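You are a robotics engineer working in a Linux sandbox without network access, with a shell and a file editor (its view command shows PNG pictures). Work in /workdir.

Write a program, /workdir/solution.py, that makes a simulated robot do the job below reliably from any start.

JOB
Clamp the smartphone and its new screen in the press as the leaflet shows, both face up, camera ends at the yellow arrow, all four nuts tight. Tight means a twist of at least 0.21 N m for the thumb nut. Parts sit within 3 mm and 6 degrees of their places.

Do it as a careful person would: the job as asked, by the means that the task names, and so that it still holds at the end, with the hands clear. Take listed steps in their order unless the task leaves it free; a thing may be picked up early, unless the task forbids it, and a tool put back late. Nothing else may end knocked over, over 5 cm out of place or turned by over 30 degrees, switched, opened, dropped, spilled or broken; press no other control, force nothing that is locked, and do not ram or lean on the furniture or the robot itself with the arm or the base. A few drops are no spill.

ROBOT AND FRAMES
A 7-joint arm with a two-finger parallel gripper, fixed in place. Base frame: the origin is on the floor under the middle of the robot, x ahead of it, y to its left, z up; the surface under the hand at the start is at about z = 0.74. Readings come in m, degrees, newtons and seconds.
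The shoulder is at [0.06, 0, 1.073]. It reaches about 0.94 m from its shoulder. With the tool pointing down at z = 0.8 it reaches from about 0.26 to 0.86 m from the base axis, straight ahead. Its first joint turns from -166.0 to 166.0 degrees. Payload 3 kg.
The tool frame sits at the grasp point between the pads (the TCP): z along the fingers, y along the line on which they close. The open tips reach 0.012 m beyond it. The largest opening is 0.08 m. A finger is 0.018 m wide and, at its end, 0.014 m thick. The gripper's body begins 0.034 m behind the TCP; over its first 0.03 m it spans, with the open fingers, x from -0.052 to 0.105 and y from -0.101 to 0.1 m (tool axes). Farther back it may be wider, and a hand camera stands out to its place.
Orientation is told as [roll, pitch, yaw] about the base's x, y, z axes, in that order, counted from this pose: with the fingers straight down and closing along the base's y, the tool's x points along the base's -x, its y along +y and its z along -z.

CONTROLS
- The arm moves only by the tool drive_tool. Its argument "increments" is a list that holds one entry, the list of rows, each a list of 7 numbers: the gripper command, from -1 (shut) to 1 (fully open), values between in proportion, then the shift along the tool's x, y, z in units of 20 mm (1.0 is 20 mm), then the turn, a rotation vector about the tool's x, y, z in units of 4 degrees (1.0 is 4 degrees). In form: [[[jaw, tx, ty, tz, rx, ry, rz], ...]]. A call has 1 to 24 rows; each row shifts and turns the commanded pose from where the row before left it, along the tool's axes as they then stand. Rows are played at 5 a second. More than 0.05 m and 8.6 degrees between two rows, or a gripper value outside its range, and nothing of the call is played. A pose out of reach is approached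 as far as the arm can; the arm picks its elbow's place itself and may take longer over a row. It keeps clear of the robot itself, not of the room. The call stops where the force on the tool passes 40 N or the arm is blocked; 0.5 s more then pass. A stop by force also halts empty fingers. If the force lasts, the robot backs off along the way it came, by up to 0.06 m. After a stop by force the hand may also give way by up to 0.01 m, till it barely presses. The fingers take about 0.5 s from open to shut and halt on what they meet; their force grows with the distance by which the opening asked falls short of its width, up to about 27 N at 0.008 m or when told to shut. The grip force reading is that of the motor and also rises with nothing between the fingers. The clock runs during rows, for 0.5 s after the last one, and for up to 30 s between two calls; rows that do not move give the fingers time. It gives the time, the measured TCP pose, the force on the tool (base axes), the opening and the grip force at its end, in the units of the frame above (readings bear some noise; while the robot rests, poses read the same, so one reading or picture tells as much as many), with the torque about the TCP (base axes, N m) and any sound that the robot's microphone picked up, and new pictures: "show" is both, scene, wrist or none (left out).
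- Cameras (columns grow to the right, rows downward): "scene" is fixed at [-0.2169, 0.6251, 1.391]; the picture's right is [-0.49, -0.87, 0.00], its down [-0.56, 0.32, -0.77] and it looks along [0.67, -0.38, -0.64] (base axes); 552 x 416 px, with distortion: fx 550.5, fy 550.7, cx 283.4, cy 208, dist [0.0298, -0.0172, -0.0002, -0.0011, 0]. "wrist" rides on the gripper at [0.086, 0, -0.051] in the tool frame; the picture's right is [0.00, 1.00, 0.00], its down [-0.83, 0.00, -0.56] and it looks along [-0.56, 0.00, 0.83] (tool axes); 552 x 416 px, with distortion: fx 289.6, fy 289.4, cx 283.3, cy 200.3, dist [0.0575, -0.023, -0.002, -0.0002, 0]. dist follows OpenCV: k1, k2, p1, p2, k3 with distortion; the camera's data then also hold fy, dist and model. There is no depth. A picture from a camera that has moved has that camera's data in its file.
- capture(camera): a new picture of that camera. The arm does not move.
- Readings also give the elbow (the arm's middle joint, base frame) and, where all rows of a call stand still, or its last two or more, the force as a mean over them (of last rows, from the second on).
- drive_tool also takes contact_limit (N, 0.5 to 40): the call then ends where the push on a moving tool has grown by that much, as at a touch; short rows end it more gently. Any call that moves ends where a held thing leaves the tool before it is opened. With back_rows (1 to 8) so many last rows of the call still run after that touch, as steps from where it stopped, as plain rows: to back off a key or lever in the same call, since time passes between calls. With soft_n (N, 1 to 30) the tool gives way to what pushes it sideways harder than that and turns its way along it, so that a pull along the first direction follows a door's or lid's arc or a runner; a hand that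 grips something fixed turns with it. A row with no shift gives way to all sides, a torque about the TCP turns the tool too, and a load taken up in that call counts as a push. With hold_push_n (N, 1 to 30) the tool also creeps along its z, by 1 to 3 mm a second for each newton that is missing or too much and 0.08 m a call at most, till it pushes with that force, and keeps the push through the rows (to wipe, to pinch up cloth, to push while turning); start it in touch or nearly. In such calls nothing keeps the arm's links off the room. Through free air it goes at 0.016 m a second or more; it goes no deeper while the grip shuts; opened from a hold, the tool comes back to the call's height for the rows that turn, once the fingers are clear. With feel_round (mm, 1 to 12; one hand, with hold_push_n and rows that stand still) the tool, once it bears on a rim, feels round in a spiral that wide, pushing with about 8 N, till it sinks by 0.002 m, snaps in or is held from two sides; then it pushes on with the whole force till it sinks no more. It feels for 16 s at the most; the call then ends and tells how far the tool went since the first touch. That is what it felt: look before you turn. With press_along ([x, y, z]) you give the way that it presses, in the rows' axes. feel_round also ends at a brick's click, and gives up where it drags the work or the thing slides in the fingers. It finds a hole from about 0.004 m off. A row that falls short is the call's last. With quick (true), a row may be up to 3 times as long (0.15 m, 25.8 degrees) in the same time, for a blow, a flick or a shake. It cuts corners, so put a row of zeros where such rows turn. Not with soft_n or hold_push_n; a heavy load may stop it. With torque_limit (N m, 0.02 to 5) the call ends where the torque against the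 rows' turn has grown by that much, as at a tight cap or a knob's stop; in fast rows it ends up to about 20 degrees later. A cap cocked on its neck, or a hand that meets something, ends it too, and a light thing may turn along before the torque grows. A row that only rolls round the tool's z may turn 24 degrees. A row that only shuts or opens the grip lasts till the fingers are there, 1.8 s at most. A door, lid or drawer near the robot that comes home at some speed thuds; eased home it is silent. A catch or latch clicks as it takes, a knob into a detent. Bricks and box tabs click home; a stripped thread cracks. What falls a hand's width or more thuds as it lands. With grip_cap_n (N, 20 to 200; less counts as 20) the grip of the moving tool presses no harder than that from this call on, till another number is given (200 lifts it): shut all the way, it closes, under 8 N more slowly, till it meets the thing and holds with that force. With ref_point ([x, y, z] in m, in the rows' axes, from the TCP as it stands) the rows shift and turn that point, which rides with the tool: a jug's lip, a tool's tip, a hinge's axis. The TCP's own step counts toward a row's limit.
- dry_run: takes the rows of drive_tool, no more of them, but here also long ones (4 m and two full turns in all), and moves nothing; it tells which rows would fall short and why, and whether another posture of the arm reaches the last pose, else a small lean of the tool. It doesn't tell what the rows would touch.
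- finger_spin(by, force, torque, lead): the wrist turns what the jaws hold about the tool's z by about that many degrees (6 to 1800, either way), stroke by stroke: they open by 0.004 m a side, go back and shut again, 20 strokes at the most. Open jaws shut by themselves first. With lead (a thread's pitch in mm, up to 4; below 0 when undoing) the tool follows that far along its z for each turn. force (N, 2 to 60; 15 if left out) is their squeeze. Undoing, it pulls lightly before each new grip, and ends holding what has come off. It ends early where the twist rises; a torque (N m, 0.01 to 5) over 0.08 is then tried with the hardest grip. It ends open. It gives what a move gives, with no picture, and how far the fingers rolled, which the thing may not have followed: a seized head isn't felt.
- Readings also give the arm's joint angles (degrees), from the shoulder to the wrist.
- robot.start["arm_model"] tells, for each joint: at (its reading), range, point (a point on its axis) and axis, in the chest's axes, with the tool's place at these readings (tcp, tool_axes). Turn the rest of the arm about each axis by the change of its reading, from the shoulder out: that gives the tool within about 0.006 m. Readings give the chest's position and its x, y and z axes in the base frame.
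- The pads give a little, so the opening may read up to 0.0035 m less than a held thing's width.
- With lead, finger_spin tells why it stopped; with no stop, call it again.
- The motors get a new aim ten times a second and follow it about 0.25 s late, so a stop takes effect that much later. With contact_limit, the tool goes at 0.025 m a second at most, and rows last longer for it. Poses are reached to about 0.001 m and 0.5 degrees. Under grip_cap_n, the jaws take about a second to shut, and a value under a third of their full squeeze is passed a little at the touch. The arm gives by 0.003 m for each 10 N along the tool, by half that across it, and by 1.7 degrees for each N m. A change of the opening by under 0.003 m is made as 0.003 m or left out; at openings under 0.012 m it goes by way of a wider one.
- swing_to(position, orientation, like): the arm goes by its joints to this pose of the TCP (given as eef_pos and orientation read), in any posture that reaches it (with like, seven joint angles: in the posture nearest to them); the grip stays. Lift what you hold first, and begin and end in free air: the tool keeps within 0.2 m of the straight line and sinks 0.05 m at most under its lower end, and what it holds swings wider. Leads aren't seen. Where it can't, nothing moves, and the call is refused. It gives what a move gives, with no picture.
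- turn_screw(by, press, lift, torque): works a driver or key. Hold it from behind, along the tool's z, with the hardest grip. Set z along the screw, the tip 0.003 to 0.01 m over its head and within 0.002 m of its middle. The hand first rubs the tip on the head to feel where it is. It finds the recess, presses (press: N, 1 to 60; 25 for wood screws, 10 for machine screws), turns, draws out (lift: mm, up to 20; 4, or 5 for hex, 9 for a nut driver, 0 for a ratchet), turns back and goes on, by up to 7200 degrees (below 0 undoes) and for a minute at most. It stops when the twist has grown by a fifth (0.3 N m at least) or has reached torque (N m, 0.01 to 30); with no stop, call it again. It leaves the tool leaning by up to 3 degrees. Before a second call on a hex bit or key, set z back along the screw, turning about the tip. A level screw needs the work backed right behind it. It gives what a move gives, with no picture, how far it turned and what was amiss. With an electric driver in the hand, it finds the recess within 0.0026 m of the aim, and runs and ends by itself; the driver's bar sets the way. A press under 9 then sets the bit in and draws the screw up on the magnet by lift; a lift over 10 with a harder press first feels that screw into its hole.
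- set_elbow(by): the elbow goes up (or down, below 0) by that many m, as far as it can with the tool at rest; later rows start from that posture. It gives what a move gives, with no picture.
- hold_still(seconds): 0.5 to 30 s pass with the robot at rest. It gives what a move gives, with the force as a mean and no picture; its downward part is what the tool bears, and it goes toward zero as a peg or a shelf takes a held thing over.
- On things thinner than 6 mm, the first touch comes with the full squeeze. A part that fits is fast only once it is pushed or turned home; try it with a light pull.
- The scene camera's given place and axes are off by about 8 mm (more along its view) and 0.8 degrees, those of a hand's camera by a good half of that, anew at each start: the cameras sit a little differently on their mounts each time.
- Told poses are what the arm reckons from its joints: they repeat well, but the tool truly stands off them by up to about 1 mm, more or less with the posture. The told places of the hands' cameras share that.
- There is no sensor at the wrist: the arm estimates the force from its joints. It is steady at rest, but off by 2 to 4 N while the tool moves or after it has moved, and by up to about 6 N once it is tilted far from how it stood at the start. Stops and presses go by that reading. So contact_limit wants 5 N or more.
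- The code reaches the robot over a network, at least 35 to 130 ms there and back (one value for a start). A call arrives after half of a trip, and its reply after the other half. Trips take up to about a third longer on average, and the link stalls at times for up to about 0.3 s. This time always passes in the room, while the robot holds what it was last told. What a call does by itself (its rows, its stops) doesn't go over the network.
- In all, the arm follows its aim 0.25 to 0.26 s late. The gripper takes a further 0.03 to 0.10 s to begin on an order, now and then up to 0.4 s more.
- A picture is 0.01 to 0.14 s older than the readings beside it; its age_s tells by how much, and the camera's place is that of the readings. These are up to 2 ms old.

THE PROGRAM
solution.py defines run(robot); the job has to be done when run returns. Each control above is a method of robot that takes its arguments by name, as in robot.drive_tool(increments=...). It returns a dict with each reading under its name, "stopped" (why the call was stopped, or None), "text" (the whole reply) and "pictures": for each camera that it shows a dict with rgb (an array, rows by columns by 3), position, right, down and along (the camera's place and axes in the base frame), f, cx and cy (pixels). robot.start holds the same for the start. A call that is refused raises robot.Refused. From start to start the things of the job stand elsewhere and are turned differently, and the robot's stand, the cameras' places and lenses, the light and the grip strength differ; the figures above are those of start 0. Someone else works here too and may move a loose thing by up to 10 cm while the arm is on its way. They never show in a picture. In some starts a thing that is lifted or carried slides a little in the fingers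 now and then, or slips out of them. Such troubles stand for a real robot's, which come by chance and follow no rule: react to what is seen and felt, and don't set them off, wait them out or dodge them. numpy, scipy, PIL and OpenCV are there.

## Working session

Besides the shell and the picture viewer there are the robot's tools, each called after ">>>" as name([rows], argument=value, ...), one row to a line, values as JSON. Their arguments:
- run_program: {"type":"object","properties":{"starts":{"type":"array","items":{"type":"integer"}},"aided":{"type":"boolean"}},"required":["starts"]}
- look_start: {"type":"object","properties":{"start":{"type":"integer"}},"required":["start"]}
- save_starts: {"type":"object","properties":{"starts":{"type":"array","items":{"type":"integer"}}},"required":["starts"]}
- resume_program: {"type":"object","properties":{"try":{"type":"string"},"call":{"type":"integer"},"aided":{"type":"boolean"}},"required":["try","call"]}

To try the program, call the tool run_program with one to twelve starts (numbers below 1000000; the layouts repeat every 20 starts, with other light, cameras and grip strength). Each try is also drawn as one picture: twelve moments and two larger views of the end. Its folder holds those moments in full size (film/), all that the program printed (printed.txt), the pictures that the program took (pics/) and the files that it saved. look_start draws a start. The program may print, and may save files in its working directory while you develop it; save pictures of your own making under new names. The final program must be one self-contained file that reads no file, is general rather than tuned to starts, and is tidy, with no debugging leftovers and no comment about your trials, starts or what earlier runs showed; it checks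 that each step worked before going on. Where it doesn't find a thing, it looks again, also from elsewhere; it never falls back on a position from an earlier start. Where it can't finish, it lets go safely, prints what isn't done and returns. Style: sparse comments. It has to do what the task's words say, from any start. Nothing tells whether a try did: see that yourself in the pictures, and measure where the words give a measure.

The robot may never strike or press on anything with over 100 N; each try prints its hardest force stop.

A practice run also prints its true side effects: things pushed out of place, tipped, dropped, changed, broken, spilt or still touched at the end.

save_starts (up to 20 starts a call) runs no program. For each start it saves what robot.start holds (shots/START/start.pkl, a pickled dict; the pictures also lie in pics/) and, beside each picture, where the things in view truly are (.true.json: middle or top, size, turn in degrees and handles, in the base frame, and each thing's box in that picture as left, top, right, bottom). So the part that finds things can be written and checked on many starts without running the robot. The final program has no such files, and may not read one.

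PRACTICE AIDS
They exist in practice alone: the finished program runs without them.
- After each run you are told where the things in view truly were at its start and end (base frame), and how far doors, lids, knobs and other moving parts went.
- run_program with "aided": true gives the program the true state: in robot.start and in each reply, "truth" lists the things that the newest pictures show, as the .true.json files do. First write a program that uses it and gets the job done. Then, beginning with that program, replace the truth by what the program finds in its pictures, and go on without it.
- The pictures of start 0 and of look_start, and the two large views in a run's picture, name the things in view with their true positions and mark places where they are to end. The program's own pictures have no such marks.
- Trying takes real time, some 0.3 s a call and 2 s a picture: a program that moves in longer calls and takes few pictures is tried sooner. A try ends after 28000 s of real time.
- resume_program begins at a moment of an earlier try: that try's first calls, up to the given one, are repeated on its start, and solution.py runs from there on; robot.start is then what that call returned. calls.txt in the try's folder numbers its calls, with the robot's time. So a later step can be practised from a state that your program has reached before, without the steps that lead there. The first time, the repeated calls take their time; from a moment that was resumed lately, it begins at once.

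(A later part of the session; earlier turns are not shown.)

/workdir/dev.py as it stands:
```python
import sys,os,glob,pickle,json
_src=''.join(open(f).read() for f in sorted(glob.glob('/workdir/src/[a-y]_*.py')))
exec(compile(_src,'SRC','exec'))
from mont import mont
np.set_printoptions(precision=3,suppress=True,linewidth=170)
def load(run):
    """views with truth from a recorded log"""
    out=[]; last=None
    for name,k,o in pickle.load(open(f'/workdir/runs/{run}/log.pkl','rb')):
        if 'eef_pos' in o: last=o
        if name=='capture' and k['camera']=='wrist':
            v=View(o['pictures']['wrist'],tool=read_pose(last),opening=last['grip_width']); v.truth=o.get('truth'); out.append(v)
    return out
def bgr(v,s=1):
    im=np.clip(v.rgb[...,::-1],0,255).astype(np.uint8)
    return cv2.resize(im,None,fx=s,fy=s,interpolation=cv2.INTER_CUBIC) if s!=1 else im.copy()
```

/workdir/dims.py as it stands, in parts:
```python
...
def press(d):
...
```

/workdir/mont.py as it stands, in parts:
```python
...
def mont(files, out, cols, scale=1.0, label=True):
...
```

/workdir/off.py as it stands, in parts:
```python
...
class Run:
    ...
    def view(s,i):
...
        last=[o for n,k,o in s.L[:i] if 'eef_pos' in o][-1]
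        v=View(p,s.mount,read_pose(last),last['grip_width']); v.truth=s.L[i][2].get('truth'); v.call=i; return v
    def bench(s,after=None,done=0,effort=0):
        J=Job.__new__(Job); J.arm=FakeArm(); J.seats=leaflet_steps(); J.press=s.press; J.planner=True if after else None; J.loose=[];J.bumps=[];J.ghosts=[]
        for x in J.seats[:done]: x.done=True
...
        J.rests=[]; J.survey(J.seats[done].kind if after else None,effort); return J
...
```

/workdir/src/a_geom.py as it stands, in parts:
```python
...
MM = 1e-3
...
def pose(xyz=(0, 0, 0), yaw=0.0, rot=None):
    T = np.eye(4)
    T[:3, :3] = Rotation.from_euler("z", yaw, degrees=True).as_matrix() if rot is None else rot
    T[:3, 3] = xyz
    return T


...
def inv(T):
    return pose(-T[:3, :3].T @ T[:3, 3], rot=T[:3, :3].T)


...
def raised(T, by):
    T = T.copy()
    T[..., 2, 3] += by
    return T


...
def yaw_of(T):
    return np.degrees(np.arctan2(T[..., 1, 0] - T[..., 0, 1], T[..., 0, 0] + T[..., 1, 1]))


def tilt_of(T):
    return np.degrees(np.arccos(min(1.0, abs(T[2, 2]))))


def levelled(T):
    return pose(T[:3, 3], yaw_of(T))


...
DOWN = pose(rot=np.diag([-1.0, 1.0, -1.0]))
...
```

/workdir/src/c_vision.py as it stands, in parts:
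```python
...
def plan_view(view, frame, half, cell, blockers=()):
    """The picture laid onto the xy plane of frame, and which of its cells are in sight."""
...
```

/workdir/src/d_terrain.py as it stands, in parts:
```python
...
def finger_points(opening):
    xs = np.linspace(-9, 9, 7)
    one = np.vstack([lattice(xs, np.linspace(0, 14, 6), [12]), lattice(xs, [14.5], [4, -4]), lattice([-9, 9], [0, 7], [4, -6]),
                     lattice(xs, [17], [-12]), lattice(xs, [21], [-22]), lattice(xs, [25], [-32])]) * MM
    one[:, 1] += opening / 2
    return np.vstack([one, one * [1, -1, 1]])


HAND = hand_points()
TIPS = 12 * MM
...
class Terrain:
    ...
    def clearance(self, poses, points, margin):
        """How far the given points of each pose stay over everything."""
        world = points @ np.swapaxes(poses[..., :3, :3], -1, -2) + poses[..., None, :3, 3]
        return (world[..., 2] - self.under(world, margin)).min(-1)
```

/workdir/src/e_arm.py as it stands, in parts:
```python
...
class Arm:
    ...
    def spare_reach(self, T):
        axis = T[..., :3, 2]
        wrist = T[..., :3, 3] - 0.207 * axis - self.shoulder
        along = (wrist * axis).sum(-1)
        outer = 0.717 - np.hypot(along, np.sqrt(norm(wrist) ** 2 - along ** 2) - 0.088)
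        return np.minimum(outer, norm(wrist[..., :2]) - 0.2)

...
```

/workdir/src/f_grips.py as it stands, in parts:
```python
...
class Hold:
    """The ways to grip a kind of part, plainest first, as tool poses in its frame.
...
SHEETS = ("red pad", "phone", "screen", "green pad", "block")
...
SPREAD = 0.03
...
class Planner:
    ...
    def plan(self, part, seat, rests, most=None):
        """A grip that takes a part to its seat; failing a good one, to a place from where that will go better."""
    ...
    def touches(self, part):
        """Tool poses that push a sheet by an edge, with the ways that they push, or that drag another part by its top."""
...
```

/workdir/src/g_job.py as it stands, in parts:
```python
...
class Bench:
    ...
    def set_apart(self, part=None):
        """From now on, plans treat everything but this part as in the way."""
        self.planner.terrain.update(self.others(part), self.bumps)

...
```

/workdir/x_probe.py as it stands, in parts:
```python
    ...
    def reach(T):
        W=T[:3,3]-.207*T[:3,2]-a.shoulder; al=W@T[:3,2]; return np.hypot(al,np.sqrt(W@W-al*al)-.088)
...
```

```bash
cd /workdir && cat src/d_terrain.py src/e_arm.py; cat off.py x_res.py x_quick.py x_dev.py ed.py build.sh
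```

```text
# ---------------------------------------------------------------- what stands where

def lattice(xs, ys, zs):
    return np.stack(np.meshgrid(xs, ys, zs, indexing="ij"), -1).reshape(-1, 3).astype(float)


def hand_points():
    """Points on the hand's body, camera and wrist, in the tool frame."""
    across = np.linspace(-101, 101, 22)
    turn = np.linspace(0, 2 * np.pi, 24, endpoint=False)
    parts = [lattice([-19, -10, 0, 10, 19], across, [-34]), lattice([-22, 22], across, [-46]),
             lattice([-25, 25], across, [-60, -75]), lattice([-32, 32], across, [-92]),
             lattice([-10, 0, 10], [-101, 101], [-46, -60, -75, -92]),
             lattice([-52, -42, -32], np.linspace(-20, 20, 5), [-44]),
             lattice([-52], np.linspace(-20, 20, 5), [-56, -68, -80, -92]),
             lattice([88], [-25, 0, 25], [-120, -150]), lattice([65], [-40, 40], [-120, -150])]
    parts += [lattice([x], np.linspace(-17, 17, 5), [z])
              for x, z in ((98, -42), (86, -50), (74, -58), (104, -52), (109, -63), (62, -72), (50, -80), (38, -88))]
    parts += [np.c_[r * np.cos(turn), r * np.sin(turn), 0 * turn + z] for r, z in ((46, -108), (48, -150), (52, -205))]
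    return np.vstack(parts) * MM


def finger_points(opening):
    xs = np.linspace(-9, 9, 7)
    one = np.vstack([lattice(xs, np.linspace(0, 14, 6), [12]), lattice(xs, [14.5], [4, -4]), lattice([-9, 9], [0, 7], [4, -6]),
                     lattice(xs, [17], [-12]), lattice(xs, [21], [-22]), lattice(xs, [25], [-32])]) * MM
    one[:, 1] += opening / 2
    return np.vstack([one, one * [1, -1, 1]])


HAND = hand_points()
TIPS = 12 * MM


def disc(radius):
    return cv2.getStructuringElement(cv2.MORPH_ELLIPSE, (2 * radius + 1,) * 2)


class Terrain:
    """Heights over the bench on a 1 mm grid, in the press's axes."""

    HALF = np.array([660, 400])
    TALL = 1.0
    BOARD_LEAN = np.tan(np.radians(30))
    WALL_GAP = 16 * MM

    def __init__(self, press, views, parts):
        self.frame = shifted(press, -UP * PLATE)
        self.level = self.frame[2, 3]
        blockers = solids(PRESS, press, 2 * MM) + [b for p in parts for b in solids(p.shape, p.pose, 3 * MM)]
        votes = dict.fromkeys(("wood", "blue", "gold", "seen"), 0)
        for view in views:
            image, seen = plan_view(view, self.frame, self.HALF * MM, 2 * MM, blockers)
            seen = cv2.erode(seen.astype(np.uint8), disc(1)) > 0
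            for paint in votes:
                votes[paint] = votes[paint] + (seen if paint == "seen" else seen & painted(paint, image)) * 1

        def fine(mask, speck=1):
            mask = cv2.morphologyEx(mask.astype(np.uint8), cv2.MORPH_OPEN, disc(speck))
            return np.repeat(np.repeat(mask, 2, 0), 2, 1)[:-1, :-1] > 0

        bench = votes["wood"] + votes["blue"] > 0.3 * votes["seen"]
        foreign = fine(~bench & (votes["seen"] > 0), 3)
        mat = fine(votes["blue"] > 0.5 * votes["seen"])
        X, Y = np.meshgrid(*(np.arange(-h, h + 1) * MM for h in self.HALF))

        # The bench ends at a wall on one side and at boards that lean away behind the press.
        rows = foreign[np.abs(Y[:, 0] + 0.08) < 0.16] & (X[0] > 0.2)
        edge = np.median(np.where(rows.any(1), X[0, rows.argmax(1)], X.max()))
        before = np.cumsum(foreign & (Y > 0.105), 0) == 0
        foot = np.where(before & (fine(bench) | (Y < 0.105)), Y, 0).max(0).astype(np.float32)
        foot[X[0] > edge - 0.01] = Y.max()
        foot = cv2.erode(median_filter(foot, 31)[None], np.ones((1, 9)))[0]
        front = self.front_edge(views)
        self.top = (X < edge) & (Y < foot) & (Y > front)

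        clutter = foreign & self.top & (Y > front + 0.015) & (X < edge - 0.015)
        rims = cv2.dilate((fine(votes["gold"] > 0.5 * votes["seen"], 6) & self.top).astype(np.uint8), disc(6)) > 0
        depth = cv2.distanceTransform((clutter & ~rims).astype(np.uint8), cv2.DIST_L2, 3)
        mats = np.zeros(X.shape, np.uint8)
        for outline in cv2.findContours(cv2.morphologyEx((mat & self.top).astype(np.uint8), cv2.MORPH_CLOSE, disc(8)),
                                        cv2.RETR_EXTERNAL, cv2.CHAIN_APPROX_SIMPLE)[0]:
            if cv2.contourArea(outline) > 3000:
                cv2.fillConvexPoly(mats, cv2.convexHull(outline), 1)
        self.fixed = np.select([X > edge + self.WALL_GAP, Y > foot, depth > 20, rims, clutter, mats > 0],
                               [self.TALL, np.minimum((Y - foot) / self.BOARD_LEAN, 0.3), 0.25, 0.035, 0.015, 4 * MM]
                               ).astype(np.float32)
        self.stamp(self.fixed, PRESS, press)
        self.update(parts)

    def front_edge(self, views):
        """Where the bench ends towards the robot: the strongest long edge on that side."""
        total = 0
        for view in views:
            image, seen = plan_view(view, self.frame, (0.3, 0.36), 2 * MM)
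            step = norm(np.diff(image, axis=0)) * seen[1:] * seen[:-1]
            total = total + np.percentile(step, 35, axis=1)
        return (np.argmax(total[:70]) + 0.5) * 2 * MM - 0.36

    def cells(self, points):
        at = np.round(apply(inv(self.frame), points)[..., :2] / MM).astype(int) + self.HALF
        return np.clip(at[..., 1], 0, 2 * self.HALF[1]), np.clip(at[..., 0], 0, 2 * self.HALF[0])

    def stamp(self, heights, shape, T):
        prisms = [(rect(*b[:, 0], *b[:, 1]), b[:, 2]) for b in shape.boxes]
        if len(shape.outline) > 8:
            prisms = [(shape.outline, (0, shape.height))]
        for outline, zs in prisms:
            corners = apply(T, np.vstack([np.c_[outline, np.full(len(outline), z)] for z in zs]))
            mask = np.zeros(heights.shape, np.uint8)
            cv2.fillConvexPoly(mask, cv2.convexHull(np.stack(self.cells(corners)[::-1], -1).astype(np.int32)), 1)
            np.maximum(heights, corners[:, 2].max() - self.level, out=heights, where=mask > 0)

    def update(self, parts, bumps=()):
        """Adds the parts as they lie, and the points at which the fingers have met something."""
        self.heights = self.fixed.copy()
        for part in parts:
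            self.stamp(self.heights, part.shape, part.pose)
        for points in bumps:
            np.maximum.at(self.heights, self.cells(points), points[:, 2] - self.level)
        self.grown = {0: self.heights}

    def under(self, points, margin=0):
        """The height of the highest thing within margin mm of each point, in the base frame."""
        if margin not in self.grown:
            self.grown[margin] = cv2.dilate(self.heights, disc(margin))
        return self.grown[margin][self.cells(points)] + self.level

    def bare_spots(self, count=4):
        """Points of the bench's top with the most room round them, those near the press first."""
        room = cv2.distanceTransform((self.top & (self.heights == 0)).astype(np.uint8), cv2.DIST_L2, 3)
        room = np.minimum(room, 60) - np.abs(np.arange(room.shape[1]) - self.HALF[0]) / 25
        for _ in range(count):
            at = cv2.minMaxLoc(room)[3]
            cv2.circle(room, at, 40, -np.inf, -1)
            yield apply(self.frame, [*(at - self.HALF) * MM, 0])

    def clearance(self, poses, points, margin):
        """How far the given points of each pose stay over everything."""
        world = points @ np.swapaxes(poses[..., :3, :3], -1, -2) + poses[..., None, :3, 3]
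        return (world[..., 2] - self.under(world, margin)).min(-1)


# ---------------------------------------------------------------- moving

class Arm:
    """Moves the tool between absolute poses and keeps track of the commanded one."""

    def __init__(self, robot):
        self.robot = robot
        self.mount = np.eye(4)
        self.note(robot.start)
        self.aim = self.pose.copy()
        self.jaw = 1.0
        self.shoulder = np.array(robot.start["chest position"]) + robot.start["arm_model"]["point"][0]
        self.told_mount = inv(self.pose) @ self.look().told

    def note(self, reply):
        self.reply = reply
        self.pose = read_pose(reply)
        self.opening = reply["grip_width"]
        self.stopped = reply["stopped"]

    def bearing(self, T):
        return np.degrees(np.arctan2(T[..., 1, 3] - self.shoulder[1], T[..., 0, 3] - self.shoulder[0]))

    def twist(self, T):
        """The wrist's turn from the middle of its range, were the tool at T."""
        return wrap(tool_yaw(T) - self.bearing(T) - 45)

    def spare_reach(self, T):
        axis = T[..., :3, 2]
        wrist = T[..., :3, 3] - 0.207 * axis - self.shoulder
        along = (wrist * axis).sum(-1)
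        outer = 0.717 - np.hypot(along, np.sqrt(norm(wrist) ** 2 - along ** 2) - 0.088)
        return np.minimum(outer, norm(wrist[..., :2]) - 0.2)

    def play(self, poses, **options):
        """Sends poses as rows; returns False if a call was stopped."""
        for k in range(0, len(poses), 24):
            aims = [self.aim, *poses[k:k + 24]]
            steps = [offset(inv(a) @ b, np.eye(4)) for a, b in zip(aims, aims[1:])]
            rows = [[self.jaw, *(s[:3] / 0.02).tolist(), *(np.degrees(s[3:]) / 4).tolist()] for s in steps]
            self.note(self.robot.drive_tool(increments=[rows], **options))
            self.aim = aims[-1]
            error = offset(self.pose, self.aim)
            if self.stopped or norm(error[:3]) > 0.006 or norm(error[3:]) > 0.06:
                self.aim = self.pose.copy()
                return False
        return True

    def between(self, start, goal, shares):
        """Poses at these shares of the way from start to goal, turning the wrist the way its range allows."""
        swing = wrap(tool_yaw(goal) - tool_yaw(start))
        if abs(swing) > 20:
            now = -45 - self.reply["joint angles"][6]
            swing = (self.twist(goal) - now - wrap(self.twist(start) - now)
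                     + wrap(self.bearing(goal) - self.bearing(start)))
        swing = UP * np.radians(swing)
        lean = offset(pose(rot=spin(-swing)) @ goal, start)[3:]
        poses = np.tile(start, (len(shares), 1, 1))
        poses[:, :3, :3] = spin(np.outer(shares, swing)) @ spin(np.outer(shares, lean)) @ start[:3, :3]
        poses[:, :3, 3] += np.outer(shares, goal[:3, 3] - start[:3, 3])
        return poses

    def go(self, *legs, step=0.038, **options):
        """Eases along each leg: a pose to go straight to, or many close ones to follow."""
        rows = [self.aim]
        for leg in legs:
            poses = self.between(rows[-1], leg, np.linspace(0, 1, 400)) if leg.ndim == 2 else leg
            effort = np.r_[0, np.cumsum(np.maximum(*strides(poses) / [[step], [7.2]]))]
            n = int(np.ceil(effort[-1] * 1.05))
            speeds = np.ones(1) if n < 2 else np.r_[0.5, np.ones(n - 1), 0.5]
            marks = np.searchsorted(effort, np.cumsum(speeds)[:-1] / speeds.sum() * effort[-1])
            rows += [*poses[marks], poses[-1], poses[-1]]
        return self.play(rows[1:-1], **options)

    def feel_to(self, goal, step=0.01):
        """Goes towards goal until something is in the way; gives the distance that is left."""
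        left = np.inf
        for _ in range(4):
            arrived = self.go(goal, step=step, contact_limit=7)
            before, left = left, norm(goal[:3, 3] - self.pose[:3, 3])
            if arrived or left < 0.003 or left > before - 0.001:
                break
        return left

    def settle(self, goal, within=0.35 * MM):
        """Works off what the joints' friction leaves of the way to a nearby goal."""
        for _ in range(4):
            error = offset(goal, self.pose)
            if norm(error[:2]) < within and abs(error[2]) < 2 * within and norm(error[3:]) < 18 * within:
                break
            if norm(error[:3]) > 0.01 or norm(error[3:]) > 0.1 or not self.play([nudged(self.aim, 0.8 * error)]):
                break

    def set_jaw(self, width):
        self.jaw = float(np.clip(width / 0.04 - 1, -1, 1))

    def open_to(self, width):
        self.set_jaw(width)
        self.play([self.aim] * 4)

    def squeeze(self, width):
        """Shuts the fingers on a thing of that width; the hand gives way if one of them catches."""
        before = self.pose
        self.set_jaw(width - 0.012)
        self.play([self.aim] * 4, soft_n=12)
        if norm(self.pose[:3, 3] - before[:3, 3]) > 0.002:
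            self.aim = self.pose.copy()

    def adopt(self, reply):
        """Takes over from a call that moved the tool by itself."""
        self.note(reply)
        self.aim = self.pose.copy()

    def look(self):
        picture = self.robot.capture(camera="wrist")["pictures"]["wrist"]
        return View(picture, self.mount, self.pose, self.opening)

    def viewpoint(self, target, yaw, slant, distance):
        """The tool pose from which the camera sees target from that far, slant degrees off the vertical."""
        along = self.told_mount[:3, 2]
        T = tool_pose((0, 0, 0), yaw, np.degrees(np.arctan2(-along[0], along[2])) - slant)
        camera = T @ self.told_mount
        return shifted(T, target - distance * camera[:3, 2] - camera[:3, 3])

# offline bench from a run's own pictures
from dev import *
import dev, time
dev.log=lambda *a:None
class FakeArm(Arm):
    def __init__(s): s.shoulder=np.array([.06,0,1.073]); s.aim=tool_pose([.5,.3,1],45); s.opening=.08; s.reply={'joint angles':[0]*7}
class Run:
    def __init__(s,run):
        s.run=run; s.L,s.F=pickle.load(open(f'/workdir/runs/{run}/log.pkl','rb'))
        s.caps=[i for i,(n,k,o) in enumerate(s.L) if n=='capture']
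        s.files=sorted(glob.glob(f'/workdir/runs/{run}/pics/*_wrist.png'),key=lambda f:int(os.path.basename(f).split('_')[0]))[1:]
        f=next(f for f in s.F if f[1]=='found'); s.mount=np.eye(4); s.mount=inv(s.view(f[4][0][0]).told)@f[4][0][1]
        cal=[f for f in s.F if f[1]=='cal']; s.first=cal[-1][0]
        fits=[]
        for f in cal:
            v=s.view(f[4][0][0]); fits.append(Fit(PRESS,cal[-1][3],[v],sigmas(4,5,.6,1),reach=9))
        _,s.press=calibrate([f for f in fits if f.good],cal[-1][3])
    def view(s,i):
        p=dict(s.L[i][2]['pictures']['wrist']); p['rgb']=cv2.imread(s.files[s.caps.index(i)])[...,::-1]
        last=[o for n,k,o in s.L[:i] if 'eef_pos' in o][-1]
        v=View(p,s.mount,read_pose(last),last['grip_width']); v.truth=s.L[i][2].get('truth'); v.call=i; return v
    def bench(s,after=None,done=0,effort=0):
        J=Job.__new__(Job); J.arm=FakeArm(); J.seats=leaflet_steps(); J.press=s.press; J.planner=True if after else None; J.loose=[];J.bumps=[];J.ghosts=[]
        for x in J.seats[:done]: x.done=True
        c=[i for i in s.caps if i>(after or s.first)]; it=iter(c[:1]*(int(s.run[:3])<=20)+c); J.look_over=J.look_from=lambda *a,**k:s.view(next(it))
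        J.rests=[]; J.survey(J.seats[done].kind if after else None,effort); return J
def terrain_picture(J,view=None):
    T=J.planner.terrain
    im=cv2.applyColorMap(np.clip(np.sqrt(T.heights/.25)*255,0,255).astype(np.uint8),cv2.COLORMAP_BONE)[::-1][130:720,100:1100]
    ims=[im]
    if view is not None: ims.append(plan_view(view,T.frame,T.HALF*MM,MM)[0][::-1,:,::-1][130:720,100:1100].astype(np.uint8))
    mont(ims,'/workdir/v/a.png',1,0.75)
def plan_all(J):
    for seat in J.seats:
        if seat.done: continue
        t=time.time()
        try: part,g=J.choose(seat)
        except Trouble as e: print('  ',e); seat.done=True; continue
        at=(apply(inv(J.press),part.pose[:3,3])*1e3).round()
        if not g:
            J.set_apart(part); P=J.planner.shove(part,seat); print('   ',seat.kind,'no grip',at,None if P is None else (apply(inv(J.press),P[-1,:3,3])*1e3).round(),round(time.time()-t,1))
        elif g.cost>2.5 or time.time()-t>2: print('   ',seat.kind,at,f'cost {g.cost:.1f} open {g.opening*1e3:.0f} bite {g.bite*1e3:.1f}',((g.pose@[0,0,TIPS,1])[:3]*1e3).round(),Rotation.from_matrix((g.pose@DOWN)[:3,:3]).as_euler('yxz',True).round(),(apply(inv(J.press),g.target[:3,3])*1e3).round(),round(time.time()-t,1))
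        if seat.kind in SHEETS: J.rests.append(part.pose)
        J.loose.remove(part); seat.done=True
if __name__=='__main__':
    for run in sys.argv[1:]:
        R=Run(run); J=R.bench(); print(run,len(J.loose)); terrain_picture(J,R.view([i for i in R.caps if i>R.first][0])); plan_all(J)


def resumed(robot, done=0):
    """a Job that goes on from a moment of an earlier try"""
    robot.start = dict(robot.start, pictures=robot.capture(camera="scene")["pictures"])
    J = Job(robot)
    J.arm.jaw = J.arm.opening / 0.04 - 1
    J.arm.open_to(max(J.arm.opening, 0.03)); J.arm.go(raised(J.arm.aim, 0.15)); J.arm.open_to(0.08)
    for s in J.seats[:done]: s.done = True
    J.find_press()
    return J


def truth(J, kind, T):
    ts = [t for c in ("wrist", "scene") for t in J.robot.capture(camera=c)["truth"] if kind in t["name"]]
    t = min(ts, key=lambda t: norm(t["centre"] - T[:3, 3]))
    return (apply(inv(J.press), t["centre"]) * 1e3).round(), round(t["yaw"] - yaw_of(J.press)), t["tilt"]


def dev_main(robot):
    Job.tighten = lambda s: 0
    Job.spin_nut = lambda s, *a: True
    Job(robot).run()


import pickle as _pk, time as _time, traceback as _tb
np.set_printoptions(precision=2, suppress=True, linewidth=170)
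_LOG, _FITS, _OUT = [], [], open("dev.txt", "w")


class Rec:
    def __init__(s, robot):
        s.r, s.start, s.Refused = robot, robot.start, robot.Refused
        _LOG.append(("start", {}, s.strip(robot.start)))

    def strip(s, o):
        return {k: ({c: {a: b for a, b in p.items() if a != "rgb"} for c, p in v.items()} if k == "pictures" else v) for k, v in o.items()}

    def __getattr__(s, name):
        f = getattr(s.r, name)

        def call(**k):
            t = _time.time(); o = f(**k)
            _LOG.append((name, k, dict(s.strip(o), real=_time.time() - t)))
            return o
        return call


_look = Arm.look
def _look2(s):
    v = _look(s); v.call = len(_LOG) - 1; return v
Arm.look = _look2


def log(*a):
    for x in a:
        if isinstance(x, Fit):
            name = next((k for k, v in SHAPES.items() if v is x.shape), "press")
            _FITS.append((len(_LOG) - 1, a[0], name, x.pose, [(v.call, v.camera, v.tool, v.opening) for v in x.views]))
    print(len(_LOG) - 1, *[round(float(x), 4) if isinstance(x, (float, np.floating)) else x for x in a], file=_OUT, flush=True)


def run(robot):
    t = _time.time()
    try:
        dev_main(Rec(robot))
    except Exception:
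        log(_tb.format_exc()); print(_tb.format_exc()[-600:])
    _pk.dump((_LOG, _FITS), open("log.pkl", "wb"))
    print("troubles:", [l.split(" ", 2)[::2] for l in (x.strip()[:60] for x in open("dev.txt")) if " TROUBLE " in l][:8])
    print("calls", len(_LOG), "real", round(_time.time() - t), "robot", [o["time"] for n, k, o in _LOG if "time" in o][-1])


def dev_main(robot):
    Job(robot).run()
def sub(f,a,b):
    f='/workdir/src/'+f; s=open(f).read(); assert s.count(a)==1,(f,a,s.count(a)); open(f,'w').write(s.replace(a,b))
def cut(f,a,b,new):
    """replaces from a up to (not including) b"""
    f='/workdir/src/'+f; s=open(f).read(); assert s.count(a)==1,(a,s.count(a)); i=s.index(a); j=s.index(b,i) if b else len(s); open(f,'w').write(s[:i]+new+s[j:])
#!/bin/bash
# build.sh [extra files]: concatenates the sources
cd /workdir; cat src/[a-y]_*.py "$@" > solution.py; python3 -m py_compile solution.py
```

```bash
cd /workdir && cat src/c_vision.py
```

```text
# ---------------------------------------------------------------- seeing

class View:
    """One picture with its camera; mount is the correction of the told camera pose, in camera axes."""

    def __init__(self, picture, mount=np.eye(4), tool=None, opening=0.08):
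        u, _, vt = np.linalg.svd(np.array([picture["right"], picture["down"], picture["along"]], float).T)
        self.told = pose(picture["position"], rot=u @ vt)
        self.focal = np.array([picture["f"], picture.get("fy", picture["f"])])
        self.centre = np.array([picture["cx"], picture["cy"]])
        self.dist = np.array(picture.get("dist", np.zeros(5)), float)
        self.rgb = cv2.GaussianBlur(np.asarray(picture["rgb"], np.float32), (0, 0), 0.5)
        self.size = np.array(self.rgb.shape[1::-1])
        self.tool, self.opening = tool, opening
        self.blockers = [] if tool is None else [(tool, box) for box in finger_boxes(opening)]
        self.remount(mount)

    def remount(self, mount):
        self.camera = self.told @ mount
        self.eye = self.camera[:3, 3]

    def project(self, points):
        q = (points - self.eye) @ self.camera[:3, :3]
        depth = np.maximum(q[..., 2], 1e-3)
        x, y = np.clip(q[..., 0] / depth, -1.5, 1.5), np.clip(q[..., 1] / depth, -1.2, 1.2)
        k1, k2, p1, p2, k3 = self.dist
        r = x * x + y * y
        g = 1 + r * (k1 + r * (k2 + r * k3))
        return np.stack([x * g + 2 * p1 * x * y + p2 * (r + 2 * x * x),
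                         y * g + p1 * (r + 2 * y * y) + 2 * p2 * x * y], -1) * self.focal + self.centre

    def on_level(self, pixel, z):
        K = np.array([[self.focal[0], 0, self.centre[0]], [0, self.focal[1], self.centre[1]], [0, 0, 1]])
        xy = cv2.undistortPoints(np.array(pixel, float).reshape(1, 1, 2), K, self.dist).ravel()
        ray = self.camera[:3, :3] @ np.r_[xy, 1]
        return self.eye + ray * (z - self.eye[2]) / ray[2]

    def sample(self, pixels, image=None):
        image = self.rgb if image is None else image
        grid = pixels.reshape(-1, pixels.shape[-2], 2).astype(np.float32)
        values = cv2.remap(image, grid, None, cv2.INTER_LINEAR, borderMode=cv2.BORDER_REPLICATE)
        return values.reshape(pixels.shape[:-1] + image.shape[2:])

    def shows(self, points, blockers=(), margin=3):
        """Which points lie in the picture with nothing in front of them."""
        pixels = self.project(points)
        seen = ((pixels > margin) & (pixels < self.size - 1 - margin)).all(-1)
        for T, box in [*self.blockers, *blockers]:
            start = (self.eye - T[:3, 3]) @ T[:3, :3]
            ray = (points - self.eye) @ T[:3, :3] + 1e-12
            a, b = (box[0] - start) / ray, (box[1] - start) / ray
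            enter, leave = np.minimum(a, b).max(-1), np.maximum(a, b).min(-1)
            seen &= ~((enter < leave) & (enter < 0.995) & (leave > 0))
        return seen


def finger_boxes(opening):
    half = opening / 2 / MM
    boxes = []
    for y0, y1, z0, z1, x in ((-1, 15, -10, 13.5, 10.5), (4, 22, -22, -6, 12), (8, 30, -45, -18, 13)):
        for side in (1, -1):
            ys = sorted([side * (half + y0), side * (half + y1)])
            boxes.append(np.array([[-x, ys[0], z0], [x, ys[1], z1]]) * MM)
    return boxes


def solids(shape, T, grow=0.0):
    return [(T, box + [[-grow], [grow]]) for box in shape.boxes]


class EdgeMatch:
    """The visible edge points of a shape in one view, and the picture's edges across each of them."""

    def __init__(self, view, shape, T, reach, blockers=()):
        e = shape.edges
        points = apply(T, e[:, :3])
        towards = view.eye - points
        facing = (e[:, 9:12] @ T[:3, :3].T * towards).sum(1) / norm(towards)
        self.index = np.flatnonzero((facing > 0.12) & view.shows(points, [*solids(shape, T, -0.3 * MM), *blockers]))
        self.view, e, points = view, e[self.index], points[self.index]
        self.local, self.pixels = e[:, :3], view.project(points)
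        along = view.project(points + e[:, 3:6] @ T[:3, :3].T * MM) - self.pixels
        along /= norm(along)[:, None]
        out = view.project(points + e[:, 6:9] @ T[:3, :3].T * MM) - self.pixels
        self.normal = along[:, ::-1] * [1, -1]
        self.normal *= np.sign((self.normal * out).sum(1))[:, None]
        self.found, self.strength = np.zeros((len(e), 1)), np.zeros((len(e), 1))
        if not len(e):
            return
        s = np.arange(-reach - 1, reach + 1.01, 0.5)
        line = self.pixels[:, None] + self.normal[:, None] * s[:, None]
        profile = sum(view.sample(line + t * along[:, None]) for t in (-1, 0, 1)) / 3
        drop = (profile[:, :-2] - profile[:, 2:]) / (profile[:, 1:-1].mean(-1, keepdims=True) + 50)
        g = np.where(e[:, 12:13] == 0, norm(drop) / np.sqrt(3), np.maximum(drop.mean(-1) * e[:, 12:13], 0))
        before, here, after = g[:, :-2], g[:, 1:-1], g[:, 2:]
        peak = (here > before) & (here >= after)
        # A sharpened picture rings beside each strong edge.
        peak &= here > 0.3 * cv2.dilate(g, np.ones((1, 11)))[:, 1:-1]
        self.found = s[2:-2] + 0.25 * (before - after) / np.minimum(before - 2 * here + after, -1e-6) * peak
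        self.strength = peak * np.clip((here - 0.012) / 0.05, 0, 1)

    def moved(self, points):
        return ((self.view.project(points) - self.pixels) * self.normal).sum(-1)

    def nearest(self, points, width):
        """For each point, how far off the likeliest edge lies (pixels), and its weight."""
        gaps = self.found - self.moved(points)[:, None]
        weights = self.strength * np.exp(-0.5 * (gaps / width) ** 2)
        rows, best = np.arange(len(gaps)), weights.argmax(1)
        return gaps[rows, best], weights[rows, best]

    def slopes(self, T):
        base = self.moved(apply(T, self.local))
        return np.stack([self.moved(apply(nudged(T, d * 1e-5), self.local)) - base for d in np.eye(6)], 1) / 1e-5


class Fit:
    """The pose that lays a shape's edges on those of some views, starting from guess (known to within spread)."""

    def __init__(self, shape, guess, views, spread, blockers=(), reach=6):
        self.shape, self.views = shape, views
        T, prior = guess, np.diag(spread ** -2.0)
        for width in (w for w in (8, 6, 4, 2.8, 2, 1.4, 1, 0.7) if w <= 0.7 * reach):
            matches = [EdgeMatch(v, shape, T, max(3, 1.6 * width), blockers) for v in views]
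            slopes = np.vstack([m.slopes(T) for m in matches])
            noise = max(0.8, width)
            for _ in range(3):
                gaps, weights = np.hstack([m.nearest(apply(T, m.local), width) for m in matches])
                self.information = slopes.T * weights @ slopes / noise ** 2
                pull = slopes.T @ (weights * gaps) / noise ** 2 - prior @ offset(T, guess)
                T = nudged(T, np.linalg.solve(self.information + prior, pull))
        self.pose, self.count = T, len(weights)
        self.spread = np.sqrt(np.diag(np.linalg.inv(self.information + prior)))
        supports, self.shown = [], 0.0
        for m in matches:
            top = shape.edges[m.index, 13] > 0
            self.shown = max(self.shown, top.sum() / shape.edges[:, 13].sum())
            if top.sum() > 8:
                weights, sides = m.nearest(apply(T, m.local), 1.0)[1][top], shape.edges[m.index[top], 14].astype(int)
                # Short sides count nearly as much as long ones, so a shape that has slid along itself scores low.
                supports.append(np.average(weights, weights=np.bincount(sides)[sides] ** -0.7))
        self.support = min(supports, default=0.0)
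        self.paint = max(paint_match(shape, T, v, blockers) for v in views)
        self.relative = inv(views[0].camera) @ T

    @property
    def good(self):
        return self.support > 0.55 and self.paint > 0.6

    def __repr__(self):
        return f"<{np.round(self.pose[:3, 3] * 1e3, 1)} yaw {yaw_of(self.pose):.1f} tilt {tilt_of(self.pose):.1f} sup {self.support:.2f} shown {self.shown:.2f} paint {self.paint:.2f}>"  # DEV


def paint_match(shape, T, view, blockers=()):
    shares = []
    for paint, patch in shape.patches.items():
        points = apply(T, patch)
        points = points[view.shows(points, blockers)]
        if len(points) >= 4:
            shares.append(painted(paint, view.sample(view.project(points))).mean())
    return min(shares, default=0.0)


def plan_view(view, frame, half, cell, blockers=()):
    """The picture laid onto the xy plane of frame, and which of its cells are in sight."""
    xs, ys = (np.arange(-round(h / cell), round(h / cell) + 1) * cell for h in half)
    points = apply(frame, np.stack([*np.meshgrid(xs, ys), np.zeros((len(ys), len(xs)))], -1))
    pixel = norm(frame[:3, 3] - view.eye) / view.focal[0]
    image = cv2.GaussianBlur(view.rgb, (0, 0), 0.45 * cell / pixel) if cell > 1.3 * pixel else view.rgb
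    coarse = view.shows(points[::3, ::3], blockers, 1).astype(np.uint8)
    seen = np.repeat(np.repeat(coarse, 3, 0), 3, 1)[:len(ys), :len(xs)] > 0
    return view.sample(view.project(points), image), seen


def search(shape, view, level, half, blockers=(), most=4, cell=None):
    """Likely poses of a shape whose top lies in the xy plane of level, within half of its origin."""
    cell = cell or max(1.0 * MM, shape.radius / 40)
    r = int(shape.radius / cell) + 2
    image, seen = plan_view(view, level, np.add(half, r * cell), cell, blockers)
    image = cv2.GaussianBlur(image, (0, 0), 0.7)
    gx, gy = (cv2.Sobel(image, -1, *d) / (8 * (image.mean(-1, keepdims=True) + 50)) for d in ((1, 0), (0, 1)))
    field = np.dstack([(gx * gx - gy * gy).mean(-1), (2 * gx * gy).mean(-1)])
    field *= (seen / ((gx * gx + gy * gy).mean(-1) + 0.025 ** 2))[..., None]
    edges = shape.edges[(shape.edges[:, 13] > 0) & (np.abs(shape.edges[:, 2] - shape.face) < 2 * MM)]
    turns = np.arange(0, max(shape.period, 1), 5 if shape.radius < 0.05 else 4)
    scores = []
    for turn in turns:
        at = np.round(apply(pose(yaw=turn), edges[:, :3])[:, :2] / cell).astype(int) + r
        angle = 2 * (np.arctan2(edges[:, 7], edges[:, 6]) + np.radians(turn))
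        template = np.zeros((2 * r + 1, 2 * r + 1, 2), np.float32)
        np.add.at(template, (at[:, 1], at[:, 0]), np.c_[np.cos(angle), np.sin(angle)] / len(edges))
        scores.append(cv2.matchTemplate(field.astype(np.float32), template, cv2.TM_CCORR))
    best, which = np.max(scores, 0), np.argmax(scores, 0)
    rows, cols = np.nonzero((best > 0.3) & (best == cv2.dilate(best, np.ones((7, 7)))))
    found = []
    for k in np.argsort(-best[rows, cols])[:60]:
        xy = (np.array([cols[k], rows[k]]) - (np.array(best.shape[::-1]) - 1) / 2) * cell
        for flip in (0, 180) if shape.period == 360 else (0,):
            T = level @ pose([*xy, -shape.face], turns[which[rows[k], cols[k]]] + flip)
            if paint_match(shape, T, view, blockers) > 0.5:
                found.append(T)
        if len(found) >= most:
            break
    return found


def best_fit(shape, guess, view, blockers, spread, reach):
    """A fit that starts from a part lying as guessed, and from leaning ones if that is poor."""
    fit = Fit(shape, guess, [view], spread, blockers, reach)
    if not 0.3 < fit.support < 0.85 or fit.paint < 0.5:
        return fit
    top = apply(guess, [0, 0, shape.face])
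    leans = [spin(heading(a) * np.radians(7 if shape.period else 22)) for a in range(0, 360, 60)]
    others = [Fit(shape, pose(top + R @ (guess[:3, 3] - top), rot=R @ guess[:3, :3]), [view],
                  np.maximum(spread, sigmas(5, 5, 10, 5)), blockers, reach) for R in leans]
    other = max(others, key=lambda f: f.support)
    return other if other.support > fit.support + 0.08 else fit


def distinct(fits, apart):
    kept = []
    for fit in sorted(fits, key=lambda f: -f.support * np.sqrt(f.shown)):
        if fit.good and all(norm(middle(fit.shape, fit.pose) - middle(k.shape, k.pose)) > apart for k in kept):
            kept.append(fit)
    return kept


def middle(shape, T):
    return apply(T, [*(shape.outline.min(0) + shape.outline.max(0)) / 2, shape.height / 2])


def calibrate(fits, press):
    """The camera's true seat on the hand and the press's pose, from sightings of the press."""
    sightings = []
    for fit in fits:
        view = fit.views[0]
        cover = np.linalg.inv(fit.information + np.eye(6)) + np.diag(sigmas(0.3, 0.3, 0.05, 0.05) ** 2)
        sightings.append((view.told, fit.relative, np.linalg.inv(np.linalg.cholesky(cover))))

    def unpack(x):
        return nudged(np.eye(4), x[:6]), pose(x[6:9], np.degrees(x[9]))

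    def errors(x):
        mount, T = unpack(x)
        return np.concatenate([white @ offset(told @ mount @ relative, T) for told, relative, white in sightings]
                              + [x[:6] / sigmas(3, 5, 0.5, 0.5)])

    start = np.r_[np.zeros(6), press[:3, 3], np.radians(yaw_of(press))]
    return unpack(least_squares(errors, start, x_scale=1e-3, loss="soft_l1", f_scale=2).x)
```

```bash
cd /workdir && cat > t14.py <<'E'
from off import *
for run,kind in (('020_start42','red pad'),('020_start49','red pad'),('021_start58','green pad')):
    R=Run(run); J=R.bench()
    for seat in J.seats:
        if seat.kind==kind: break
        part=[p for p in J.loose if p.name==seat.kind][0]; J.loose.remove(part); seat.done=True
    part=[p for p in J.loose if p.name==kind][0]
    J.set_apart(part); P=J.planner; T=P.terrain
    loc=inv(J.press)@part.pose
    print(run,(loc[:3,3]*1e3).round(),yaw_of(loc).round(), part.pose[:3,3])
    for p in J.loose:
        if p.kind in SHEETS: l=inv(J.press)@p.pose; print('   ',p.kind,(l[:3,3]*1e3).round(),yaw_of(l).round())
    t,w,c=P.touches(part)
    poses=levelled(part.pose)@t
    f=finger_points(SPREAD)
    for k in range(len(t)):
        print('     way',w[k].round(),'tilt',round(tilt_of(poses[k])),'reach %.0f hand %.0f fing %.1f'%(P.arm.spare_reach(poses[k])*1e3,T.clearance(poses[k],HAND,3)*1e3,T.clearance(poses[k],f,1)*1e3)) if P.arm.spare_reach(poses[k])>0 and T.clearance(poses[k],HAND,3)>0 else 0
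    im=cv2.applyColorMap(np.clip(np.sqrt(T.heights/.25)*255,0,255).astype(np.uint8),cv2.COLORMAP_BONE)[::-1][130:720,100:1100]
    v=R.view([i for i in R.caps if i>R.first][0])
    cv2.imwrite(f'v/t_{run}.png',np.vstack([im,plan_view(v,T.frame,T.HALF*MM,MM)[0][::-1,:,::-1][130:720,100:1100].astype(np.uint8)]))
E
python3 t14.py; python3 -c "
import cv2,numpy as np
cv2.imwrite('/workdir/v/a.png',cv2.resize(np.hstack([cv2.imread(f'/workdir/v/t_{r}.png') for r in ('020_start42','020_start49','021_start58')]),None,fx=.62,fy=.62,interpolation=cv2.INTER_AREA))"
```

```text
020_start42 [-232.   82.   -5.] -1.0 [0.342 0.648 0.751]
    red pad [-232.   82.   -5.] -1.0
    phone [-234.   -7.   -4.] -1.0
    screen [-235.  -96.   -5.] -1.0
    green pad [268.  40.  -5.] -2.0
    block [265. -49.  -3.] -1.0
     way [-1. -0. -0.] tilt 0 reach 114 hand 15 fing 8.7
     way [-0. -1. -0.] tilt 0 reach 55 hand 12 fing 8.7
     way [0. 1. 0.] tilt 0 reach 125 hand 24 fing 8.7
     way [-1.  0.  0.] tilt 0 reach 114 hand 15 fing 8.7
     way [ 0.  1. -0.] tilt 0 reach 125 hand 24 fing 8.7
     way [-1. -0. -0.] tilt 10 reach 103 hand 38 fing 8.7
     way [-0. -1. -0.] tilt 10 reach 86 hand 32 fing 8.7
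     way [0. 1. 0.] tilt 10 reach 155 hand 21 fing 8.7
     way [-1.  0.  0.] tilt 10 reach 123 hand 13 fing 9.2
     way [ 0.  1. -0.] tilt 10 reach 92 hand 21 fing 8.7
     way [-1. -0. -0.] tilt 10 reach 123 hand 13 fing 9.2
     way [0. 1. 0.] tilt 10 reach 92 hand 21 fing 8.7
     way [-1.  0.  0.] tilt 10 reach 103 hand 38 fing 8.7
     way [ 0.  1. -0.] tilt 10 reach 155 hand 21 fing 8.7
     way [-1. -0. -0.] tilt 20 reach 88 hand 29 fing 8.7
     way [-0. -1. -0.] tilt 20 reach 111 hand 14 fing 8.7
     way [0. 1. 0.] tilt 20 reach 180 hand 18 fing 8.7
     way [-1.  0.  0.] tilt 20 reach 129 hand 9 fing 9.7
     way [-1. -0. -0.] tilt 20 reach 129 hand 9 fing 9.7
     way [0. 1. 0.] tilt 20 reach 55 hand 18 fing 8.7
     way [-1.  0.  0.] tilt 20 reach 88 hand 30 fing 8.7
     way [ 0.  1. -0.] tilt 20 reach 180 hand 18 fing 8.7
     way [-0. -1.  0.] tilt 20 reach 111 hand 7 fing 8.7
     way [-1. -0. -0.] tilt 30 reach 72 hand 7 fing 8.7
     way [0. 1. 0.] tilt 30 reach 197 hand 2 fing 8.7
     way [-1. -0. -0.] tilt 30 reach 131 hand 4 fing 10.2
     way [0. 1. 0.] tilt 30 reach 17 hand 13 fing 8.7
     way [-1.  0.  0.] tilt 30 reach 72 hand 7 fing 8.7
     way [ 0.  1. -0.] tilt 30 reach 197 hand 13 fing 8.7
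     way [-0. -1.  0.] tilt 30 reach 130 hand 13 fing 8.7
020_start49 [-242.   88.   -5.] -0.0 [0.805 0.127 0.751]
    red pad [-242.   88.   -5.] -0.0
    phone [-243.   -2.   -4.] -0.0
    screen [-243.  -90.   -4.] -0.0
    green pad [235.  67.  -5.] 0.0
    block [235. -22.  -5.] 0.0
     way [-0. -1. -0.] tilt 0 reach 4 hand 5 fing 8.7
     way [0. 1. 0.] tilt 0 reach 79 hand 24 fing 8.7
     way [ 0.  1. -0.] tilt 0 reach 79 hand 24 fing 8.7
     way [-1. -0. -0.] tilt 10 reach 47 hand 37 fing 8.7
     way [-0. -1. -0.] tilt 10 reach 37 hand 31 fing 8.7
     way [0. 1. 0.] tilt 10 reach 112 hand 21 fing 8.7
     way [ 0.  1. -0.] tilt 10 reach 43 hand 21 fing 8.7
     way [0. 1. 0.] tilt 10 reach 43 hand 21 fing 8.7
     way [-1.  0.  0.] tilt 10 reach 47 hand 37 fing 8.7
     way [ 0.  1. -0.] tilt 10 reach 112 hand 21 fing 8.7
     way [-1. -0. -0.] tilt 20 reach 40 hand 11 fing 8.7
     way [-0. -1. -0.] tilt 20 reach 64 hand 14 fing 8.7
     way [0. 1. 0.] tilt 20 reach 138 hand 17 fing 8.7
     way [0. 1. 0.] tilt 20 reach 4 hand 17 fing 8.7
     way [-1.  0.  0.] tilt 20 reach 40 hand 11 fing 8.7
     way [ 0.  1. -0.] tilt 20 reach 138 hand 17 fing 8.7
     way [0. 1. 0.] tilt 30 reach 157 hand 1 fing 8.7
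     way [ 0.  1. -0.] tilt 30 reach 157 hand 13 fing 8.7
     way [-0. -1.  0.] tilt 30 reach 84 hand 13 fing 8.7
021_start58 [235.  67.  -6.] -0.0 [0.838 0.341 0.751]
    green pad [235.  67.  -6.] -0.0
    block [235. -22.  -5.] -0.0
     way [0. 1. 0.] tilt 10 reach 15 hand 37 fing 8.0
     way [ 0.  1. -0.] tilt 10 reach 15 hand 37 fing 8.0
     way [0. 1. 0.] tilt 20 reach 41 hand 28 fing 8.0
     way [ 0.  1. -0.] tilt 20 reach 41 hand 31 fing 8.0
     way [0. 1. 0.] tilt 30 reach 61 hand 10 fing 8.0
     way [ 0.  1. -0.] tilt 30 reach 61 hand 20 fing 8.0
```

View /workdir/v/a.png

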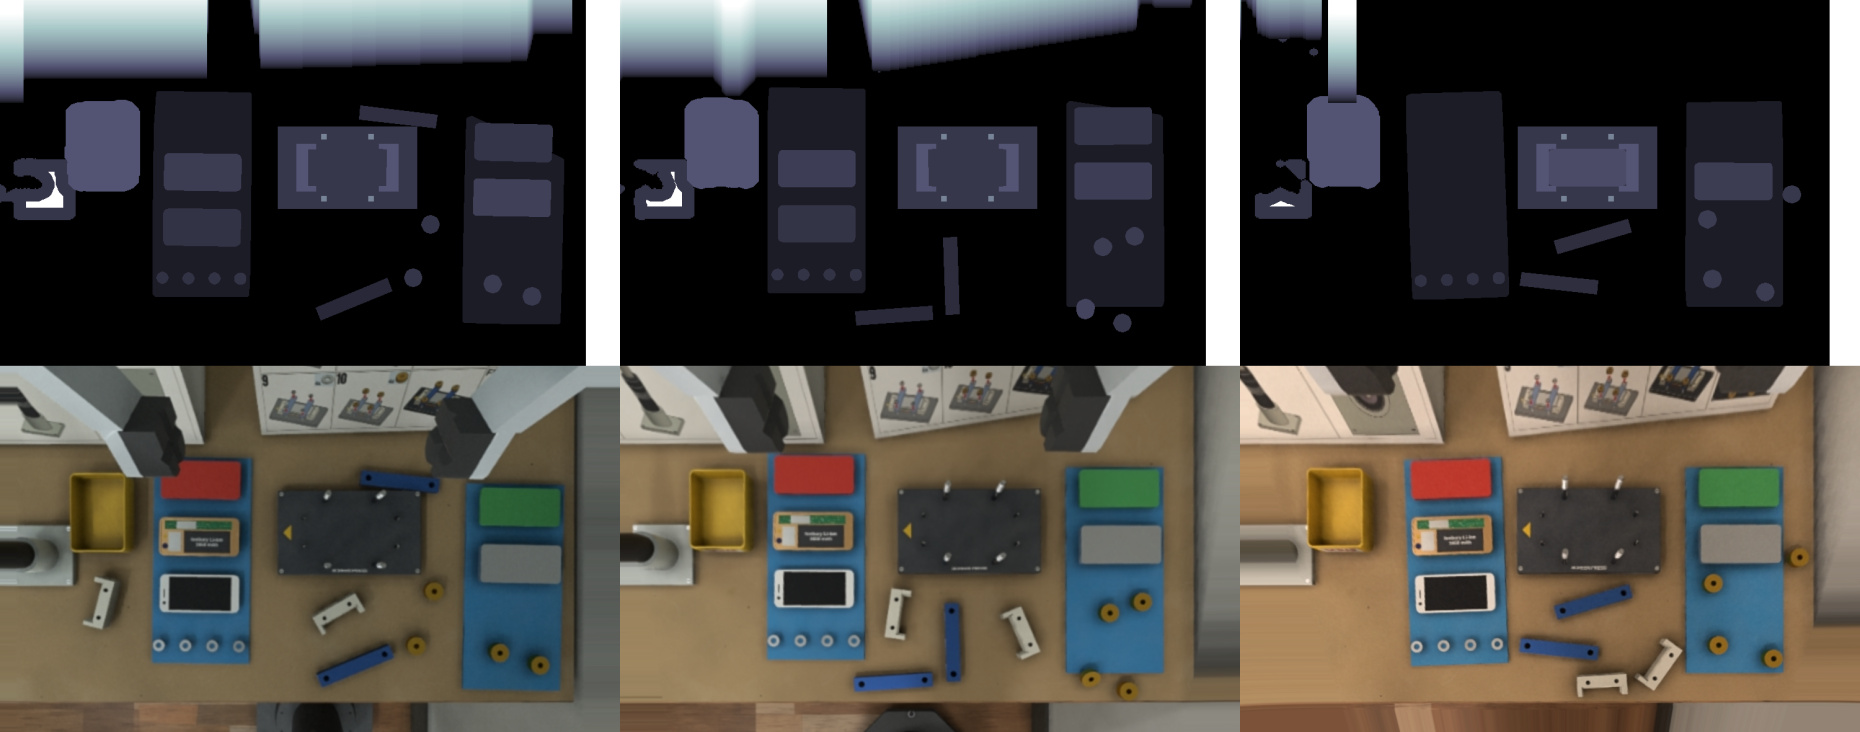

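```bash
cd /workdir && cat > t15.py <<'E'
from off import *
for run,kind in (('020_start42','red pad'),('020_start49','red pad'),('021_start58','green pad'),('021_start59','green pad'),('020_start55','green pad')):
    R=Run(run); J=R.bench()
    for seat in J.seats:
        if seat.kind==kind: break
        part=[p for p in J.loose if p.name==seat.kind][0]; J.loose.remove(part); seat.done=True
    part=[p for p in J.loose if p.name==kind][0]
    J.set_apart(part); P=J.planner; T=P.terrain
    print(run, P.plan(part,seat,[]) is not None)
    H=Hold(59,(-1,),(0,180),48,12,range(-45,46,5),(1.5,))
    at=part.pose@H.poses
    fingers=np.vstack([finger_points(.062),finger_points(.058)])
    lift=np.maximum(0,.6*MM-T.clearance(at,fingers,1)); at=raised(at,lift)
    local=inv(part.pose)@at
    bite=part.shape.face-(local[:,2]@[0,0,TIPS,1]+np.abs(local[:,2,1])*H.width/2)
    hand=T.clearance(at,HAND,3); reach=P.arm.spare_reach(at)
    sc=np.minimum(np.minimum(hand-3*MM,reach*2),(bite-.6*MM)*5)
    for k in np.argsort(-sc)[:5]:
        print('  ',((local[k]@[0,0,TIPS,1])[:3]*1e3).round(),Rotation.from_matrix((local[k]@DOWN)[:3,:3]).as_euler('yxz',True).round(),'hand %.1f reach %.1f bite %.1f'%(hand[k]*1e3,reach[k]*1e3,bite[k]*1e3))
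    v=R.view([i for i in R.caps if i>R.first][0]); im=plan_view(v,T.frame,T.HALF*MM,MM)[0]
    for n,(x,y) in dict(wood=(-140,-20),wood2=(140,100),wood3=(0,110),board=(-195+70,190),board2=(-240,170)).items(): print('    ',n,im[400+y,660+x].round(),end='')
    print()
E
python3 t15.py
```

```text
020_start42 False
   [24. -0. -2.] [20. -2. -0.] hand 29.4 reach 110.6 bite 5.0
   [18. -0. -2.] [20. -2. -0.] hand 29.4 reach 109.1 bite 5.0
   [36.  0. -2.] [20. -2. -0.] hand 32.0 reach 113.6 bite 5.0
   [12. -0. -2.] [20. -2. -0.] hand 29.4 reach 107.4 bite 5.0
   [30. -0. -2.] [20. -2. -0.] hand 29.7 reach 112.1 bite 5.0
     wood [97. 85. 61.]     wood2 [49. 51. 50.]     wood3 [93. 81. 57.]     board [96. 98. 92.]     board2 [136. 138. 130.]
020_start49 False
   [36.  0. -2.] [10.  2. -0.] hand 28.5 reach 56.4 bite 5.0
   [48.  0. -2.] [10.  2. -0.] hand 27.2 reach 57.3 bite 5.0
   [42.  0. -2.] [10.  2. -0.] hand 30.1 reach 56.9 bite 5.0
   [42.  0. -2.] [-10.   2. 180.] hand 33.1 reach 43.1 bite 5.0
   [36.  0. -2.] [-10.  -2. 180.] hand 28.5 reach 56.4 bite 5.0
     wood [125. 104.  74.]     wood2 [109.  91.  64.]     wood3 [110.  93.  64.]     board [90. 89. 84.]     board2 [175. 171. 161.]
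021_start58 False
   [-48.  -0.   2.] [ 35.  -4. 180.] hand 12.0 reach -3.2 bite -0.5
   [-48.  -0.   1.] [-15.   6.   0.] hand 21.0 reach -3.5 bite -0.3
   [-48.  -0.   1.] [ 15.  -6. 180.] hand 26.6 reach -3.5 bite -0.3
   [-48.  -0.   2.] [ 30.  -4. 180.] hand 17.8 reach -3.6 bite 0.2
   [-48.   0.   2.] [ 20.  -6. 180.] hand 26.1 reach -0.9 bite -1.0
     wood [ 49.  86. 108.]     wood2 [132. 102.  69.]     wood3 [141. 107.  72.]     board [215. 191. 171.]     board2 [154. 136. 121.]
021_start59 False
   [-48.   0.   0.] [ 20.  -4. 180.] hand 26.8 reach 2.2 bite 1.6
   [-48.   0.   0.] [-20.   4.  -0.] hand 11.3 reach 2.2 bite 1.6
   [-42.  -0.   0.] [-20.   4.  -0.] hand 11.3 reach 1.1 bite 1.6
   [-42.  -0.   0.] [ 20.  -4. 180.] hand 26.8 reach 1.1 bite 1.6
   [-48.  -0.  -0.] [-5.  6.  0.] hand 25.5 reach 0.8 bite 1.3
     wood [124.  97.  69.]     wood2 [131. 103.  71.]     wood3 [143. 112.  77.]     board [144. 131. 118.]     board2 [149. 135. 123.]
020_start55 False
   [-48.  -0.  -1.] [  5.  -6. 180.] hand 10.7 reach 84.2 bite 2.2
   [-48.  -0.  -1.] [-5.  6. -0.] hand 10.7 reach 84.2 bite 2.2
   [-42.  -0.  -1.] [-5.  6. -0.] hand 9.0 reach 81.9 bite 2.2
   [-42.  -0.  -1.] [  5.  -6. 180.] hand 9.0 reach 81.9 bite 2.2
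   [-36.  -0.  -1.] [-5.  6. -0.] hand 8.2 reach 79.5 bite 2.2
     wood [94. 82. 60.]     wood2 [59. 57. 49.]     wood3 [34. 50. 73.]     board [120. 119. 114.]     board2 [141. 145. 137.]
```

```bash
cd /workdir && cat > t16.py <<'E'
from off import *
R=Run('021_start58'); J=R.bench()
ims=[]
for i in R.caps[-4:]:
    v=R.view(i); fr=J.press@pose([0,0,-.005])
    ims.append(plan_view(v,fr,(.36,.2),MM)[0][::-1,:,::-1].astype(np.uint8))
mont(ims,'/workdir/v/a.png',2,1)
E
python3 t16.py
```

```text
(no output)
```

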